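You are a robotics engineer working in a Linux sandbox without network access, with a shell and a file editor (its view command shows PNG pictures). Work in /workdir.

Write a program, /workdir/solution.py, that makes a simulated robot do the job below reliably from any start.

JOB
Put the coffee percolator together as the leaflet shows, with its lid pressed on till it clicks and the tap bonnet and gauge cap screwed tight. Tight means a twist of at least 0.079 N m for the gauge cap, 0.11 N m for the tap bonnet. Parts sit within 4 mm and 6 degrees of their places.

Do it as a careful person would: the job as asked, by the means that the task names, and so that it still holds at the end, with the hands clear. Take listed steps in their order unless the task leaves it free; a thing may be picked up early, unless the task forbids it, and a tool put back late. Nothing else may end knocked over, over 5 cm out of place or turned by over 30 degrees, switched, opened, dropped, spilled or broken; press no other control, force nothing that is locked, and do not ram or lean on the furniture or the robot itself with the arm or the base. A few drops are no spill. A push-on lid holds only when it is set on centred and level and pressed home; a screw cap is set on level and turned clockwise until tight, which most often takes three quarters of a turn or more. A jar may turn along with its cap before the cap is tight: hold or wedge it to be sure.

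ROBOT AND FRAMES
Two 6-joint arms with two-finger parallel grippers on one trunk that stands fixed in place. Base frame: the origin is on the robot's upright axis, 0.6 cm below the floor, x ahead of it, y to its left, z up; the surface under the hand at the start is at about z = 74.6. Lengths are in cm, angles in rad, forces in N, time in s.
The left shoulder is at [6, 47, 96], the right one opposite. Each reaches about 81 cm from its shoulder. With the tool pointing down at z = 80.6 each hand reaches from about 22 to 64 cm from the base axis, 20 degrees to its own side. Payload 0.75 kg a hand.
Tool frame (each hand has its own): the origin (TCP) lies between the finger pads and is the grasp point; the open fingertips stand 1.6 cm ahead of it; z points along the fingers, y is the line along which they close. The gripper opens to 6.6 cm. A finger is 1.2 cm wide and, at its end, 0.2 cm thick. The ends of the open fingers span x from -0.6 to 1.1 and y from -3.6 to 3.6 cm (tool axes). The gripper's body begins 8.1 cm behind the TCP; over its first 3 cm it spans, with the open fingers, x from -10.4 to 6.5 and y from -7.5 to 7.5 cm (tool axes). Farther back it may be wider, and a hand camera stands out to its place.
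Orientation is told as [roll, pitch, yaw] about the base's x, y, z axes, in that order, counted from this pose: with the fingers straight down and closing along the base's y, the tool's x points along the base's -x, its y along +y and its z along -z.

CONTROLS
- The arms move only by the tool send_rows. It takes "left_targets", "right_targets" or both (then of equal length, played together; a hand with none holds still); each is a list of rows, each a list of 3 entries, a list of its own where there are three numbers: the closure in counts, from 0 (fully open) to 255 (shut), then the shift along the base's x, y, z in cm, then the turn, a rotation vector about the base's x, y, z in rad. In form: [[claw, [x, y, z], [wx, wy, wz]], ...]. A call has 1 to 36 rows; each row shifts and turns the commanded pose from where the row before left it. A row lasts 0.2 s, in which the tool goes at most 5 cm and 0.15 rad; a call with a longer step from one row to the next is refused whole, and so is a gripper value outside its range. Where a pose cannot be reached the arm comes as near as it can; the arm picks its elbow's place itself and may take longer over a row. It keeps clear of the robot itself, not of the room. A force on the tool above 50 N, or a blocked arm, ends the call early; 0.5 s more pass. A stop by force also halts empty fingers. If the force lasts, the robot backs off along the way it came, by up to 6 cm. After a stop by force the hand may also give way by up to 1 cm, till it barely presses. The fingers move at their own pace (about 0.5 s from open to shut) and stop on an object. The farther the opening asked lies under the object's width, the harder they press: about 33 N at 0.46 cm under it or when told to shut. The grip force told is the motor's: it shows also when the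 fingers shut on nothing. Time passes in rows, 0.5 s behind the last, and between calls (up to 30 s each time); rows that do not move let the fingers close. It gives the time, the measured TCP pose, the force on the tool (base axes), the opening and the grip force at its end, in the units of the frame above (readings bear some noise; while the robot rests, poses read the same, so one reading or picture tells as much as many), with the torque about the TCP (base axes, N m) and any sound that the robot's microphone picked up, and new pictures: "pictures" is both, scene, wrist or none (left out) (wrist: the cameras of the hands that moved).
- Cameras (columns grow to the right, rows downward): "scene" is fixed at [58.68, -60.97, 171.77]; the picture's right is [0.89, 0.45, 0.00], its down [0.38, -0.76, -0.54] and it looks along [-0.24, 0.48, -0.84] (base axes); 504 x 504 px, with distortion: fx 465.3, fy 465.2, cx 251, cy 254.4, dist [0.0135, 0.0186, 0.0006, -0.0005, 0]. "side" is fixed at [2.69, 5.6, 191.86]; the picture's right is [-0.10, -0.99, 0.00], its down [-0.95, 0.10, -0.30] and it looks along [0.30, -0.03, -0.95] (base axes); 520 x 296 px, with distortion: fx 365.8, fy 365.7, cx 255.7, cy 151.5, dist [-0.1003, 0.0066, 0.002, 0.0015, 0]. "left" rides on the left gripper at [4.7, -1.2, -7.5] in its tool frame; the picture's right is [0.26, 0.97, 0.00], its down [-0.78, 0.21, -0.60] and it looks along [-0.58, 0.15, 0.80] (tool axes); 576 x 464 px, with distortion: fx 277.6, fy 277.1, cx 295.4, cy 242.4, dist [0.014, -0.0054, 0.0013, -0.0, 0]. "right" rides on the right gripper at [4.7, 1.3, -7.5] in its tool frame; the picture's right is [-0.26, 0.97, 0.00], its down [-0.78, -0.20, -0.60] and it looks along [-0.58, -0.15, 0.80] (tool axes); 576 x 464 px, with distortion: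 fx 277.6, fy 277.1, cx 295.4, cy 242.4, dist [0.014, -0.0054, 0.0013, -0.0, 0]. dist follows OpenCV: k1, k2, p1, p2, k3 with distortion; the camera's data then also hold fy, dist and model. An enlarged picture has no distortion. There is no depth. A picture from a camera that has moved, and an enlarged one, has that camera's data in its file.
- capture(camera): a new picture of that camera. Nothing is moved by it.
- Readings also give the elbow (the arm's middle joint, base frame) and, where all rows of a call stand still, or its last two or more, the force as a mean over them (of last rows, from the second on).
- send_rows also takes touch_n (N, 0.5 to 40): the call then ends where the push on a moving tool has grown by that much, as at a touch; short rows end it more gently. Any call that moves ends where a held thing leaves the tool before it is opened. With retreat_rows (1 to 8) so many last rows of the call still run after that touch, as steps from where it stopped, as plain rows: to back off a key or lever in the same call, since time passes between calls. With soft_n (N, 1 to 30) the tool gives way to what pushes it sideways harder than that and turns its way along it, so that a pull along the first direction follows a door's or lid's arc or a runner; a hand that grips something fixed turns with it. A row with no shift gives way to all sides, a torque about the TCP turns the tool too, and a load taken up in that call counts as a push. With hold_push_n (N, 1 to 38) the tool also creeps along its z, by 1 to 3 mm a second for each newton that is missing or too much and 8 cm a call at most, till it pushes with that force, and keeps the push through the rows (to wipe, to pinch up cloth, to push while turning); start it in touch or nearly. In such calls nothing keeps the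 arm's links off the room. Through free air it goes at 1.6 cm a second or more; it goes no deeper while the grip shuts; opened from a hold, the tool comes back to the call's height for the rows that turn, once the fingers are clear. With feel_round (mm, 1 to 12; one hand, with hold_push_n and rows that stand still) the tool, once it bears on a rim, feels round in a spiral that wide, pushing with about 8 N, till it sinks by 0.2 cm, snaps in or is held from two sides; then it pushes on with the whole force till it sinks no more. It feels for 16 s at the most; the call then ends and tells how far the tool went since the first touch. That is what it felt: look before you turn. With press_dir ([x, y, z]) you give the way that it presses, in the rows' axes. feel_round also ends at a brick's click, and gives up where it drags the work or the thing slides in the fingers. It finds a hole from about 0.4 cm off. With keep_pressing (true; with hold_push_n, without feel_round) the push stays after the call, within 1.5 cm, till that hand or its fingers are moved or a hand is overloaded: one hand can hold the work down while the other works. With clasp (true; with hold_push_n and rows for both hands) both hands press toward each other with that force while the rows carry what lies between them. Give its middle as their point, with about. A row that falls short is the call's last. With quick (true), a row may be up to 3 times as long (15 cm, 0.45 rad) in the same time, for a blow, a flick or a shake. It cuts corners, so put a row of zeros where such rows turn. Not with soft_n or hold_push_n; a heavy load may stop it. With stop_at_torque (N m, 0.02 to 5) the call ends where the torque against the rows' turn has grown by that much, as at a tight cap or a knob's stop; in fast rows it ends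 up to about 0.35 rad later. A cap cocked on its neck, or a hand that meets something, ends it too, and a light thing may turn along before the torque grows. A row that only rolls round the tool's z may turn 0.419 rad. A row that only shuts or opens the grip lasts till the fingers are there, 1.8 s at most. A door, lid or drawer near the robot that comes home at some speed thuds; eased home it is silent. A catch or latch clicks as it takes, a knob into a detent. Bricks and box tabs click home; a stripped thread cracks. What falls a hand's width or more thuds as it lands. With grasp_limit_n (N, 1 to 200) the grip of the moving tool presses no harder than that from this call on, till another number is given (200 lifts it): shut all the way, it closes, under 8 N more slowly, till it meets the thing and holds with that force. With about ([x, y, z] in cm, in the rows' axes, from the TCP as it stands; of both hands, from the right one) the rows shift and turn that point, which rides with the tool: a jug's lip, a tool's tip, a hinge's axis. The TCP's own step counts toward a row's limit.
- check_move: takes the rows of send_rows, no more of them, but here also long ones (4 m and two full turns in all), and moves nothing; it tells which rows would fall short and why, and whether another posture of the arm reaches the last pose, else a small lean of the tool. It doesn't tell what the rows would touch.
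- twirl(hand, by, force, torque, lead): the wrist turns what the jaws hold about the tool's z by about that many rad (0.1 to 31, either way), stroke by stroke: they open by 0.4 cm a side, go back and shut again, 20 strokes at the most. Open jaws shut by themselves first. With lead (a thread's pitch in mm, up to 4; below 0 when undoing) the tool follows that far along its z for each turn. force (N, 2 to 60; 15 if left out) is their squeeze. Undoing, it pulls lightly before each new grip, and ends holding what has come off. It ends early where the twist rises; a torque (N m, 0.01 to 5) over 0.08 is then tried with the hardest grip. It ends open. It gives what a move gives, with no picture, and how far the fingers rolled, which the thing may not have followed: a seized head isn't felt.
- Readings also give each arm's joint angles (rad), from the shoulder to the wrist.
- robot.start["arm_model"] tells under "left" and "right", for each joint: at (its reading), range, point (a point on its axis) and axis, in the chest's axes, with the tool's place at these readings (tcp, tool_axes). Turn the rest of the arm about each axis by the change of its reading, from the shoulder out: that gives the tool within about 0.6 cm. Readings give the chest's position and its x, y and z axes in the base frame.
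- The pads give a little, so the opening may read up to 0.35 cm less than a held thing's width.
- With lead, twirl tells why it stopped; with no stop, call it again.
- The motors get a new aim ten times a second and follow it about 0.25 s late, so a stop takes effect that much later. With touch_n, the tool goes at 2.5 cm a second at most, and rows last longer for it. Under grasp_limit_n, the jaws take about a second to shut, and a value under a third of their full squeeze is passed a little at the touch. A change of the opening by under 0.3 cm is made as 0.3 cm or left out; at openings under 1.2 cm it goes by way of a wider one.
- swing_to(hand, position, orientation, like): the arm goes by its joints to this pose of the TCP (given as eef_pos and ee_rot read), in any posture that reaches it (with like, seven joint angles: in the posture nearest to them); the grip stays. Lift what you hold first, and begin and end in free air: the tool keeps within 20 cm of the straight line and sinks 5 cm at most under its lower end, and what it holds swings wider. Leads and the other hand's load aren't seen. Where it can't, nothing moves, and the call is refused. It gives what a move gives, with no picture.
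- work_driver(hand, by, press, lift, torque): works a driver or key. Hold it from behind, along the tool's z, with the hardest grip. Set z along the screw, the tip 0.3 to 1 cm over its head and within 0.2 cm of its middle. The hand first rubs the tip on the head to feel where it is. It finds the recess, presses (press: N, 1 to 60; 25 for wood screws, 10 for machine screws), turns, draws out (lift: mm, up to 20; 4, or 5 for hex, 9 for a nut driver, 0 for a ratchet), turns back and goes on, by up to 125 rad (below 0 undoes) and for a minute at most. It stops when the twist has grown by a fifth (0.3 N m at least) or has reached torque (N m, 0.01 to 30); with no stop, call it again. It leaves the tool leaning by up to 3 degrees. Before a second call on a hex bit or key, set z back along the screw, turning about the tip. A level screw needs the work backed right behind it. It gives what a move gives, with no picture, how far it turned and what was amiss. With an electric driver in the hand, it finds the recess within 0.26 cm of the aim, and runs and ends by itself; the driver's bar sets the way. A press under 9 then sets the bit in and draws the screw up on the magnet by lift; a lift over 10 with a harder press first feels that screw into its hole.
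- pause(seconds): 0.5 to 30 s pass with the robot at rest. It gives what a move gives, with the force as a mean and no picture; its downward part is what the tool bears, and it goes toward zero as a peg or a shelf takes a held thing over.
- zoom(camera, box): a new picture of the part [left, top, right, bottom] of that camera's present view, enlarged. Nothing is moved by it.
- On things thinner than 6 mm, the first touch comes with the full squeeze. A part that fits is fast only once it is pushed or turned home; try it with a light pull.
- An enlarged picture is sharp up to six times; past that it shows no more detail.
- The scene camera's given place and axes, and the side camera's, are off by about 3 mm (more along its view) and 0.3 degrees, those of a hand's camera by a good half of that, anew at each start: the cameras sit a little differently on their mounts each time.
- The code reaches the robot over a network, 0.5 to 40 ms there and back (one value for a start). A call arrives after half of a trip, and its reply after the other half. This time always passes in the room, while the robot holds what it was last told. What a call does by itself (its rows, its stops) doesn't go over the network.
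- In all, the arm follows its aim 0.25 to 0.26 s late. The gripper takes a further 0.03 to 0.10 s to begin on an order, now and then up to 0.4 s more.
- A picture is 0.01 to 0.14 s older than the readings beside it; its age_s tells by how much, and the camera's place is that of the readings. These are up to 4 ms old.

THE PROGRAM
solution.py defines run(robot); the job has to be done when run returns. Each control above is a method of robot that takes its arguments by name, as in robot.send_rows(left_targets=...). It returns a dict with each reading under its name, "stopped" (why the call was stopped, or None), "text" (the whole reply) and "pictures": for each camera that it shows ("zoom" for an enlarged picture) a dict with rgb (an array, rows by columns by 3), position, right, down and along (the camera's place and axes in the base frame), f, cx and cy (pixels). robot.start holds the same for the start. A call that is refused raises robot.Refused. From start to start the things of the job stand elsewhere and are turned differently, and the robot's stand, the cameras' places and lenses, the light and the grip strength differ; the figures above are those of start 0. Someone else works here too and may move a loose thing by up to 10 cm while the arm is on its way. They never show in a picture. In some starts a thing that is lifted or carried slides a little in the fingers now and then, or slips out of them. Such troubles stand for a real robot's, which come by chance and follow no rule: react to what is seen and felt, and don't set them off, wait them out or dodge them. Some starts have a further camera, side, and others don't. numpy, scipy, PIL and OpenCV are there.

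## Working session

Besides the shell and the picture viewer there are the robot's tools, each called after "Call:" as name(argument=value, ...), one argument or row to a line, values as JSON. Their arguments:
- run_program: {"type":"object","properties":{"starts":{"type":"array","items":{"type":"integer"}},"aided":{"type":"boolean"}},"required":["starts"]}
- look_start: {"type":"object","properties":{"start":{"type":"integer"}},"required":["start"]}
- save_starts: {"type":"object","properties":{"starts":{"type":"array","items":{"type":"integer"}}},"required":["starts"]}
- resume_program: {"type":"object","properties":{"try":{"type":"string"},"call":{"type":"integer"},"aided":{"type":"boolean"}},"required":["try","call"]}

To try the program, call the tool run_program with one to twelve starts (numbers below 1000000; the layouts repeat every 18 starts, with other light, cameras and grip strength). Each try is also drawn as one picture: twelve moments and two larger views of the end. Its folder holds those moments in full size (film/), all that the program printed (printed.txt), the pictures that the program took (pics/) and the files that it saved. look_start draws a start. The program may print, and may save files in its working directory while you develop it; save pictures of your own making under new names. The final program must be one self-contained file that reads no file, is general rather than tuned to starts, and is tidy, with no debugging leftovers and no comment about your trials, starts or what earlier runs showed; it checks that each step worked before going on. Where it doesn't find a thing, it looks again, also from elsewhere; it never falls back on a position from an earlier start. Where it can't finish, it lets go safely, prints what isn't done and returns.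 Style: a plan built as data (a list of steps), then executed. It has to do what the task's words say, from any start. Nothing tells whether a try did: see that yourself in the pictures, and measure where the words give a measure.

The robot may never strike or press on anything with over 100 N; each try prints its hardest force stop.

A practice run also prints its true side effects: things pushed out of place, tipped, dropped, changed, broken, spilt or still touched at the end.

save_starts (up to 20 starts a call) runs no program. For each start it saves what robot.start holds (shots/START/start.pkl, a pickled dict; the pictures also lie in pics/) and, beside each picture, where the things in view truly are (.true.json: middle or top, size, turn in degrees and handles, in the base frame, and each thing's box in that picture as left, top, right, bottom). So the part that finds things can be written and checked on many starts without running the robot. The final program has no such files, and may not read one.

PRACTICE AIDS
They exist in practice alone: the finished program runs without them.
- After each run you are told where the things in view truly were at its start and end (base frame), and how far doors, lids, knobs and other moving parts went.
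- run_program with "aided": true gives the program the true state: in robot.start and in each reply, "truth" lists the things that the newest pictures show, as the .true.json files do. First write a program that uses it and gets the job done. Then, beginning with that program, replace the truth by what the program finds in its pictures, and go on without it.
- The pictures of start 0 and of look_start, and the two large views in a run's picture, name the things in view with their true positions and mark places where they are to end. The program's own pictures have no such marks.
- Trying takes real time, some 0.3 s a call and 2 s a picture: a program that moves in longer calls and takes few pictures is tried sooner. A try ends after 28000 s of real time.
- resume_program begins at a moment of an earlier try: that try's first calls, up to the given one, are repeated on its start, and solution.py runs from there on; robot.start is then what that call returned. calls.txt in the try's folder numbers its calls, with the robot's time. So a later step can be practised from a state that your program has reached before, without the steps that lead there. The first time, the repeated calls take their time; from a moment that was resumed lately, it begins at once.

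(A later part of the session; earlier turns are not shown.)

```bash
cd /workdir && cat parts/a_geometry.py parts/b_arm.py parts/g_shop.py
```

```text
"""Puts the coffee percolator together in the order of its leaflet.

Lengths are in cm, angles in rad, forces in N.  A pose is a 4 x 4 matrix in the base frame.
"""
import functools
import itertools
import math
import re
from dataclasses import dataclass, field, replace

import cv2
import numpy as np
from scipy import ndimage
from scipy.sparse import coo_matrix, csgraph
from scipy.spatial import cKDTree
from scipy.spatial.transform import Rotation


class Trouble(Exception):
    """An attempt has not worked; the message tells what was seen or felt."""


# --------------------------------------------------------------------------- geometry

X, Y, Z = np.eye(3)
DEG = math.pi / 180
FINGERS_DOWN = np.diag([-1.0, 1.0, -1.0])


def norm(v):
    return np.linalg.norm(v, axis=-1)


def unit(v):
    v = np.asarray(v, float)
    return v / np.maximum(norm(v), 1e-12)[..., None]


def rot(vector):
    return Rotation.from_rotvec(vector).as_matrix()


def rotvec(matrix):
    return Rotation.from_matrix(matrix).as_rotvec()


def about(axis, angle):
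    """Rotation matrices by the given angles about one unit axis."""
    k, angle = hat(axis), np.asarray(angle, float)[..., None, None]
    return np.eye(3) + np.sin(angle) * k + (1 - np.cos(angle)) * (k @ k)


def hat(v):
    m = np.zeros(v.shape[:-1] + (3, 3))
    m[..., 2, 1], m[..., 0, 2], m[..., 1, 0] = v[..., 0], v[..., 1], v[..., 2]
    return m - np.swapaxes(m, -1, -2)


def turn_onto(a, b):
    """The smallest rotation that takes the unit vector a to b."""
    cross = np.cross(a, b)
    return rot(unit(cross) * math.atan2(norm(cross), a @ b))


def angle_between(a, b):
    return np.arccos(np.clip(np.sum(a * b, axis=-1), -1, 1))


def heading(angle):
    return np.stack([np.cos(angle), np.sin(angle), np.zeros_like(angle)], -1)


def bearing(v):
    return np.arctan2(v[..., 1], v[..., 0])


def wrap(angle):
    return (angle + math.pi) % math.tau - math.pi


def frame(place=(0, 0, 0), axes=np.eye(3)):
    place = np.asarray(place, float)
    pose = np.zeros(np.broadcast_shapes(place.shape[:-1], axes.shape[:-2]) + (4, 4))
    pose[..., :3, :3], pose[..., :3, 3], pose[..., 3, 3] = axes, place, 1
    return pose


def inverse(pose):
    back = np.swapaxes(pose[..., :3, :3], -1, -2)
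    return frame(-(back @ pose[..., :3, 3:])[..., 0], back)


def carry(pose, points):
    """Points (n x 3) given in the frame of a pose, or of many poses, in the outer frame."""
    return points @ np.swapaxes(pose[..., :3, :3], -1, -2) + pose[..., None, :3, 3]


def shifted(pose, by):
    return frame(by) @ pose


def between(start, end, shares):
    """Poses on the straight way from one pose to another."""
    shares = np.asarray(shares, float)[:, None]
    turn = rotvec(end[:3, :3] @ start[:3, :3].T)
    return frame(start[:3, 3] + shares * (end[:3, 3] - start[:3, 3]), rot(shares * turn) @ start[:3, :3])


# --------------------------------------------------------------------------- arms

SIDES = ("left", "right")
OPEN = 6.59
JOINT_LOW = np.array([-2.0, -1.5, 0.58, -2.6, 0.2, -2.95])
JOINT_HIGH = np.array([2.0, 1.17, 2.75, 2.6, 2.1, 2.95])
DEAD_BAND = np.array([0.0055, 0.012, 0.007, 0.001, 0.001, 0.002])
STIFFNESS = np.array([150, 150, 320, 35, 35, 35])  # N m / rad
MAX_ROWS = 36


class Arm:
    """Kinematics of one arm.

    Its true joint angles are the motors' plus offsets, and its foot sits a little askew; both are calibrated.
    The motors trail their command by the arm's sag, and by the slack that friction or a push takes up.
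    """

    def __init__(self, side, start):
        model = start["arm_model"][side]
        points = np.array(model["point"])
        self.side = side
        self.shoulder = points[1] + np.round(start["chest position"], 1)
        self.upper, self.fore = norm(points[3] - points[1]), norm(points[5] - points[3])
        self.hand = norm(model["tcp"] - points[5])
        self.crank = angle_between(unit(points[3] - points[1]), unit(points[5] - points[3]))
        self.crank = model["at"][3] - self.crank
        self.offsets, self.foot = np.zeros(6), frame()
        self.slack = np.zeros(6)
        self.claw, self.load, self.tried = 0, None, []
        self.lens = {name: start["pictures"][side][name] for name in ("f", "cx", "cy")}
        self.picture_size = np.array(start["pictures"][side]["rgb"].shape[1::-1])
        self.read(start)
        self.command = self.told_angles(frame(start[f"{side}_eef_pos"] + 0.8 * Z, FINGERS_DOWN))
        self.mount = self.told_mount = inverse(self.told_pose(self.motors)) @ camera_pose(start["pictures"][side])

    def read(self, reply):
        value = lambda name: reply[f"{self.side}_{name}"]
        axes = Rotation.from_euler("xyz", value("ee_rot")).as_matrix() @ FINGERS_DOWN
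        self.motors = self.told_angles(frame(value("eef_pos"), axes))
        self.force = np.array(reply.get(f"{self.side}_mean force", value("wrist_force")))
        self.torque = np.array(value("ft_torque"))
        self.twist = -self.torque @ axes[:, 2]
        self.opening, self.squeeze = value("gripper_width"), value("finger_force")

    @property
    def joints(self):
        return self.motors + self.offsets

    @property
    def pose(self):
        return self.forward(self.joints)

    def elbow(self, q):
        lean = q[..., 1, None] + self.crank
        return self.shoulder + self.upper * (heading(q[..., 0]) * np.sin(lean) + Z * np.cos(lean))

    def forward(self, q):
        return self.foot @ self.told_pose(q)

    def solve(self, pose):
        return self.told_angles(inverse(self.foot) @ pose)

    def told_pose(self, q):
        fore = about(Z, q[..., 0]) @ about(Y, q[..., 1] + q[..., 2])
        axes = fore @ about(Z, q[..., 3]) @ about(Y, q[..., 4]) @ about(Z, q[..., 5])
        return frame(self.elbow(q) + self.fore * fore[..., 2] + self.hand * axes[..., 2], axes)

    def told_angles(self, pose):
        wrist = pose[..., :3, 3] - self.hand * pose[..., :3, 2] - self.shoulder
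        a, b = self.upper, self.fore
        bend = np.arccos(np.clip((norm(wrist) ** 2 - a * a - b * b) / (2 * a * b), -1, 1))
        lean = np.arctan2(norm(wrist[..., :2]), wrist[..., 2]) - np.arctan2(b * np.sin(bend), a + b * np.cos(bend))
        m = about(Y, -lean - bend) @ about(Z, -bearing(wrist)) @ pose[..., :3, :3]
        return np.stack([bearing(wrist), lean - self.crank, bend + self.crank,
                         np.arctan2(m[..., 1, 2], m[..., 0, 2]), np.arccos(np.clip(m[..., 2, 2], -1, 1)),
                         np.arctan2(m[..., 2, 1], -m[..., 2, 0])], -1)

    def margin(self, q):
        """How far true joint angles keep inside the joints' working ranges."""
        motors = q - self.offsets
        return np.minimum(motors - JOINT_LOW, JOINT_HIGH - motors).min(-1)

    def nudged(self, q, point, shifts):
        """Joint angles with which the wrist alone shifts a point of the tool frame sideways."""
        places = carry(self.forward(q + 1e-3 * np.eye(7, 6)[[3, 4, 6]]), point[None])[:, 0, :2]
        levers = 1e3 * (places[:2] - places[2])
        return q + shifts[..., :2] @ levers.T @ np.linalg.inv(levers @ levers.T + 4 * np.eye(2)) @ np.eye(6)[3:5]

    def leaning(self, point, force):
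        """The lead of the motors' aims with which a point of the tool frame pushes with a force."""
        places = carry(self.forward(self.joints + 1e-3 * np.eye(7, 6)), point[None])[:, 0]
        return 10 * (places[:6] - places[6]) @ force / STIFFNESS

    def trimmed(self, goal, point):
        """Joint angles for a goal; stiff joints that would hardly move stay put, and the wrist makes up for them."""
        q = self.solve(goal)
        q[:3] = np.where(np.abs(q - self.joints) < 0.004, self.joints, q)[:3]
        return self.nudged(q, point, (carry(goal, point[None]) - carry(self.forward(q), point[None]))[0])

    def set_opening(self, opening):
        self.claw = int(round(255 * (1 - np.clip(opening / OPEN, 0, 1))))

    def changes(self, path):
        """The changes of command that lead through true joint angles, and the lead at their end.

        The command runs ahead of each joint by the dead band of its friction.
        """
        aims, last, lead = [], self.joints, np.clip(self.slack, -DEAD_BAND, DEAD_BAND)
        for q in path:
            step = q - last
            moving = np.abs(step) > 0.002
            lead, last = np.where(moving, np.sign(step) * DEAD_BAND, lead), np.where(moving, q, last)
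            aims.append(q + lead)
        return aims - self.joints - self.slack, lead

    def rows(self, changes, rest):
        """Rows that change the command by these angles, followed by so many that stand still."""
        poses = self.told_pose(self.command + np.r_[np.zeros((1, 6)), changes])
        shifts = np.diff(poses[:, :3, 3], axis=0)
        turns = rotvec(poses[1:, :3, :3] @ np.swapaxes(poses[:-1, :3, :3], 1, 2))
        return [[self.claw, s.tolist(), t.tolist()] for s, t in zip(shifts, turns)] + [[self.claw, [0] * 3, [0] * 3]] * rest

    def count_rows(self, start, end, pace):
        poses = self.forward(np.linspace(start, end, 9))
        shift = norm(np.diff(poses[:, :3, 3], axis=0)).max()
        turn = norm(rotvec(poses[1:, :3, :3] @ np.swapaxes(poses[:-1, :3, :3], 1, 2))).max()
        return 1 + int(max(8 * shift / pace, 8 * turn / 0.1, np.abs(end - start).max() / 0.14))


def camera_pose(picture):
    axes = np.array([picture["right"], picture["down"], picture["along"]]).T
    return frame(picture["position"], Rotation.from_matrix(axes).as_matrix())


class Body:
    """Both arms, moved by way of the robot's controls."""

    def __init__(self, robot):
        self.robot = robot
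        self.arms = [Arm(side, robot.start) for side in SIDES]
        self.has_clicked = False

    def call(self, control, **arguments):
        reply = getattr(self.robot, control)(**arguments)
        for arm in self.arms:
            arm.read(reply)
        self.has_clicked |= any(sound in (reply.get("heard") or "") for sound in ("snap", "click"))
        return reply

    def send(self, changes, rest, **options):
        """Changes the commands of arms row by row; a row that is out of reach is the last."""
        aims = {arm: arm.motors + arm.slack for arm in changes}
        rows = {f"{arm.side}_targets": arm.rows(angles, rest) for arm, angles in changes.items()}
        reply = self.call("send_rows", **rows, **options)
        fell_short = re.search(r"(\w+ hand out of reach)\D*(\d+)", reply["text"])
        for arm, angles in changes.items():
            change = angles[:fell_short and int(fell_short[2])][-1]
            if reply["stopped"]:
                arm.command, arm.slack = arm.motors, np.zeros(6)
            else:
                arm.command, arm.slack = arm.command + change, aims[arm] + change - arm.motors
        if fell_short or reply["stopped"] and not ("stop_at_torque" in options and "torque" in reply["stopped"]):
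            raise Trouble(reply["stopped"] or fell_short[1])
        return reply

    def play(self, paths, rest=0, touching=False, **options):
        """Moves arms through equally long lists of true joint angles, one row for each.

        In free air, what a joint lags beyond its dead band is sag, which later moves make up for.
        """
        for arm, path in paths.items():
            if arm.margin(path[-1]) < min(arm.margin(arm.joints) - 0.05, -0.2):
                raise Trouble(f"the goal of the {arm.side} hand is beyond its reach")
        length = len(next(iter(paths.values())))
        for first in range(0, length, MAX_ROWS - rest):
            changes, leads, before = {}, {}, {arm: arm.motors for arm in paths}
            for arm, path in paths.items():
                changes[arm], leads[arm] = arm.changes(path[first:first + MAX_ROWS - rest])
            reply = self.send(changes, rest, **options)
            for arm, lead in () if touching else leads.items():
                sliding = (arm.motors - before[arm]) * lead > 0.004 * DEAD_BAND
                arm.slack = np.clip(arm.slack + 0.7 * sliding * (lead - arm.slack), -DEAD_BAND, DEAD_BAND)
        return reply

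    def glide(self, arm, goal, pace=1.5, **options):
        """Moves the tool along a straight line."""
        start = arm.pose
        turn = norm(rotvec(goal[:3, :3] @ start[:3, :3].T))
        count = 1 + int(max(norm(goal[:3, 3] - start[:3, 3]) / pace, turn / 0.09))
        return self.play({arm: arm.solve(between(start, goal, np.arange(1, count + 1) / count))}, **options)

    def settle(self, arm, goal, point, tolerance):
        """Corrects until a point of the tool frame is where the goal has it, and returns by how much it is off.

        Every move ends with some scatter, so a correction goes only part of the way.
        """
        for share in (1, 0.8, 0.6, 0.5, 0.5, 0.5, 0.5, 0.5):
            self.glide(arm, arm.forward(arm.joints + share * (arm.trimmed(goal, point) - arm.joints)), pace=0.6, rest=2)
            miss = (carry(arm.pose, point[None]) - carry(goal, point[None]))[0]
            if share < 1 and norm(miss) > 0.7 or norm(arm.force) > 25:
                raise Trouble(f"something holds the {arm.side} hand {norm(miss):.1f} cm off its goal")
            if norm(miss[:2]) < tolerance and abs(miss[2]) < tolerance + 0.1:
                break
        return miss

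    def urge(self, arm, changes, **options):
        """Adds to the motors' command row by row, so that a push that the arm gives is kept."""
        return self.send({arm: changes}, 3, **options)

    def push(self, arm, point, force):
        """Adds so much to the downward push at a point of the tool frame."""
        return self.urge(arm, np.linspace(0, arm.leaning(point, -force * Z), 4 + int(abs(force) / 3))[1:])

    def roll(self, arm, angle, **options):
        """Turns the last joint alone, keeping any push; returns whether a torque has stopped it."""
        calls = 1 + int(abs(angle) / 3.2)
        changes = np.linspace(0, np.eye(6)[5] * angle / calls, 2 + int(abs(angle) / calls / 0.1))[1:]
        return any(self.urge(arm, changes, **options)["stopped"] for _ in range(calls))

    def stir(self, arm, point, radius):
        """Leads a point of the tool frame round by the wrist, in a spiral that widens and narrows again."""
        shares = np.linspace(0, 1, 33)
        shifts = radius * np.sin(math.pi * shares[:, None] ** 1.5) * heading(4.5 * math.tau * shares)
        return self.urge(arm, arm.nudged(arm.joints, point, shifts) - arm.joints)

    def swing(self, goals, pace=3.0, **options):
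        """Moves one arm or both straight through joint space."""
        count = max(arm.count_rows(arm.joints, q, pace) for arm, q in goals.items())
        return self.play({arm: np.linspace(arm.joints, q, count + 1)[1:] for arm, q in goals.items()}, **options)

    def relax(self, arm):
        """Ends any push of the arm."""
        self.play({arm: [arm.joints]}, rest=3, touching=True)

    def grip(self, arm, opening):
        arm.set_opening(opening)
        self.relax(arm)


# --------------------------------------------------------------------------- the workshop

# Poses of the left hand, mirrored for the right: x, y, z, and its turn and forward lean in degrees.
READY, PARKED = (26, 36, 108, 0, 0), (24, 50, 108, 0, 0)
TOUR = [(26, 56, 104, -50, 20), (36, 52, 106, -10, 0), (40, 50, 108, -90, 0), (30, 46, 116, -40, 25), (22, 40, 98, 10, 15),
        (34, 38, 106, 0, -15), (42, 34, 108, -80, 10), (38, 30, 106, 85, -10), (36, 26, 106, 40, 0), (22, 24, 104, 0, 0),
        (36, 14, 100, -50, 48), (43, 13, 106, -35, 26), (30, 8, 104, 0, 10), (24, 10, 104, -85, 5)]
TOUR_SHIFTS = [(0, 0, 3.5), (-3, 3, 5), (-2, -2, 7)]
NEXT_TABLE_Y, OVER_NEXT_TABLE = 44, 111
ORDER_OF_SEARCH = (POT, LID, BASKET, SPREADER, HOLDER, TUBE, STEM, SEAL, BONNET, CAP, SPRING)


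def posture(arm, values):
    x, y, z, turn, lean = values
    side = np.sign(arm.shoulder[1])
    if side * y > NEXT_TABLE_Y:
        z = max(z, OVER_NEXT_TABLE)
    return frame((x, side * y, z), about(Z, side * turn * DEG) @ about(Y, -lean * DEG) @ FINGERS_DOWN)


def is_parked(arm):
    return norm(arm.pose[:3, 3] - posture(arm, PARKED)[:3, 3]) < 4


@dataclass
class Load:
    """What a hand holds, with its pose in the tool frame.

    While it is carried, the poses in which it and the tool were as it was taken are kept, too.
    """
    shape: Shape
    grip: Grip
    pose: np.ndarray
    taken_from: np.ndarray = None
    taken_with: np.ndarray = None


class Workshop(Body):
    """What is known of the table and its things, and the looks and moves that go by it."""

    def __init__(self, robot):
        super().__init__(robot)
        self.bench, self.tours = None, 0
        self.things, self.fitted, self.brought, self.doubted = {}, {}, {}, []

    @property
    def table(self):
        return self.bench.place[2]

    @property
    def pot(self):
        return self.things[POT]

    def fixtures(self):
        return [Thing(SURROUNDINGS, self.bench.pose), Thing(STAND, frame())]

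    def on_pot(self):
        return [Thing(shape, self.pot.pose @ pose) for shape, pose in self.fitted.items()]

    def obstacles(self, *without):
        return self.fixtures() + [thing for thing in [*self.things.values(), *self.on_pot()] if thing.shape not in without]

    def riding_points(self, arm):
        points = hand_points(arm, max(arm.opening, OPEN * (1 - arm.claw / 255)))
        return np.r_[points, carry(arm.load.pose, arm.load.shape.points)] if arm.load else points

    def go(self, arm, pose):
        way = find_way(arm, arm.solve(pose), self.riding_points(arm), self.obstacles(), self.table)
        if way is None:
            raise Trouble(f"the {arm.side} arm finds no clear way")
        for q in way:
            self.swing({arm: q}, pace=2.0 if arm.load else 3.0, rest=3)

    def park(self, arm):
        if not is_parked(arm):
            self.go(arm, posture(arm, PARKED))

    def travel(self, arm, pose):
        """Takes a hand to a pose, with the other one out of its way."""
        for other in self.arms:
            if other is not arm:
                self.park(other)
        self.go(arm, pose)

    def look(self, arm, points=None, margin=0.7):
        """A new view from a hand's camera, enlarged round the points if there are any."""
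        if points is None:
            return View(arm, self.robot.capture(camera=arm.side)["pictures"][arm.side])
        local = carry(inverse(arm.pose @ arm.mount), points)
        corners = np.concatenate([(local[:, :2] + side) / np.maximum(local[:, 2:], 1) for side in (margin, -margin)])
        corners = np.clip(corners * arm.lens["f"] + [arm.lens["cx"], arm.lens["cy"]], 0, arm.picture_size - 1)
        half = (arm.picture_size - 1) / 2 * np.clip(np.max(np.ptp(corners, axis=0) / arm.picture_size), 0.18, 1)
        middle = np.clip((corners.min(0) + corners.max(0)) / 2, half, arm.picture_size - 1 - half)
        box = np.r_[middle - half, middle + half].round().astype(int).tolist()
        return View(arm, self.robot.zoom(camera=arm.side, box=box)["pictures"]["zoom"])

    def tour(self):
        """Views of the whole table from both hands, from somewhat other places each time."""
        def angles(*values):
            return {arm: arm.solve(posture(arm, value + np.r_[shift, 0, 0])) for arm, value in zip(self.arms, values)}

        views, shift = [], TOUR_SHIFTS[(self.tours - 1) % len(TOUR_SHIFTS)] if self.tours else (0, 0, 0)
        self.tours += 1
        for arm in self.arms:
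            arm.set_opening(OPEN)
        self.swing(angles(READY, READY))
        for values in zip(TOUR, TOUR[::-1]):
            pictures = self.swing(angles(*values), rest=3, pictures="wrist")["pictures"]
            views += [View(arm, pictures[arm.side]) for arm in self.arms]
        self.swing({arm: arm.solve(posture(arm, PARKED)) for arm in self.arms})
        return views

    def survey(self, doubted=None):
        """Looks over the whole table and finds each thing that is not yet on the pot.

        A part that has given trouble may have been mistaken, so a match at its old place counts for less.
        """
        self.doubted += [thing for thing in self.things.values() if thing.shape is doubted]
        views = self.tour()
        if self.bench is None:
            if calibrate(self.arms, views) < 150:
                raise Trouble("the views of the hand cameras don't agree")
            self.bench = find_bench(views, self.arms).thing
        table_map, things = TableMap(self.bench, views), {}
        for shape in ORDER_OF_SEARCH:
            if shape not in self.fitted and (thing := self.locate(shape, table_map, things)):
                things[shape] = thing
        if POT not in things:
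            raise Trouble("the pot is not to be seen")
        self.things = things

    def locate(self, shape, table_map, found):
        """The thing of that shape among those not found so far, or None."""
        def trust(result):
            doubts = sum(old.shape is shape and norm(old.middle - result.thing.middle) < 1.5 for old in self.doubted)
            return result.share * 0.85 ** doubts

        others = [self.fixtures()[0], *found.values()]
        if shape is TUBE and HOLDER in found:
            tube = Thing(TUBE, shifted(found[HOLDER].pose, 0.5 * Z))
            in_holder = fit(tube, best_views(tube, table_map.views, others, 8), Leeway((0.15, 0.15, 0.05)), others)
            if in_holder.share >= 0.7 * SURE:
                return in_holder.thing
        guises = [POT, LIDDED_POT] if shape is POT and LID in self.brought else [shape]
        matches = [result for guise in guises for result in table_map.find(guise, others) if result.share >= SURE]
        return Thing(shape, max(matches, key=trust).thing.pose) if matches else None
```

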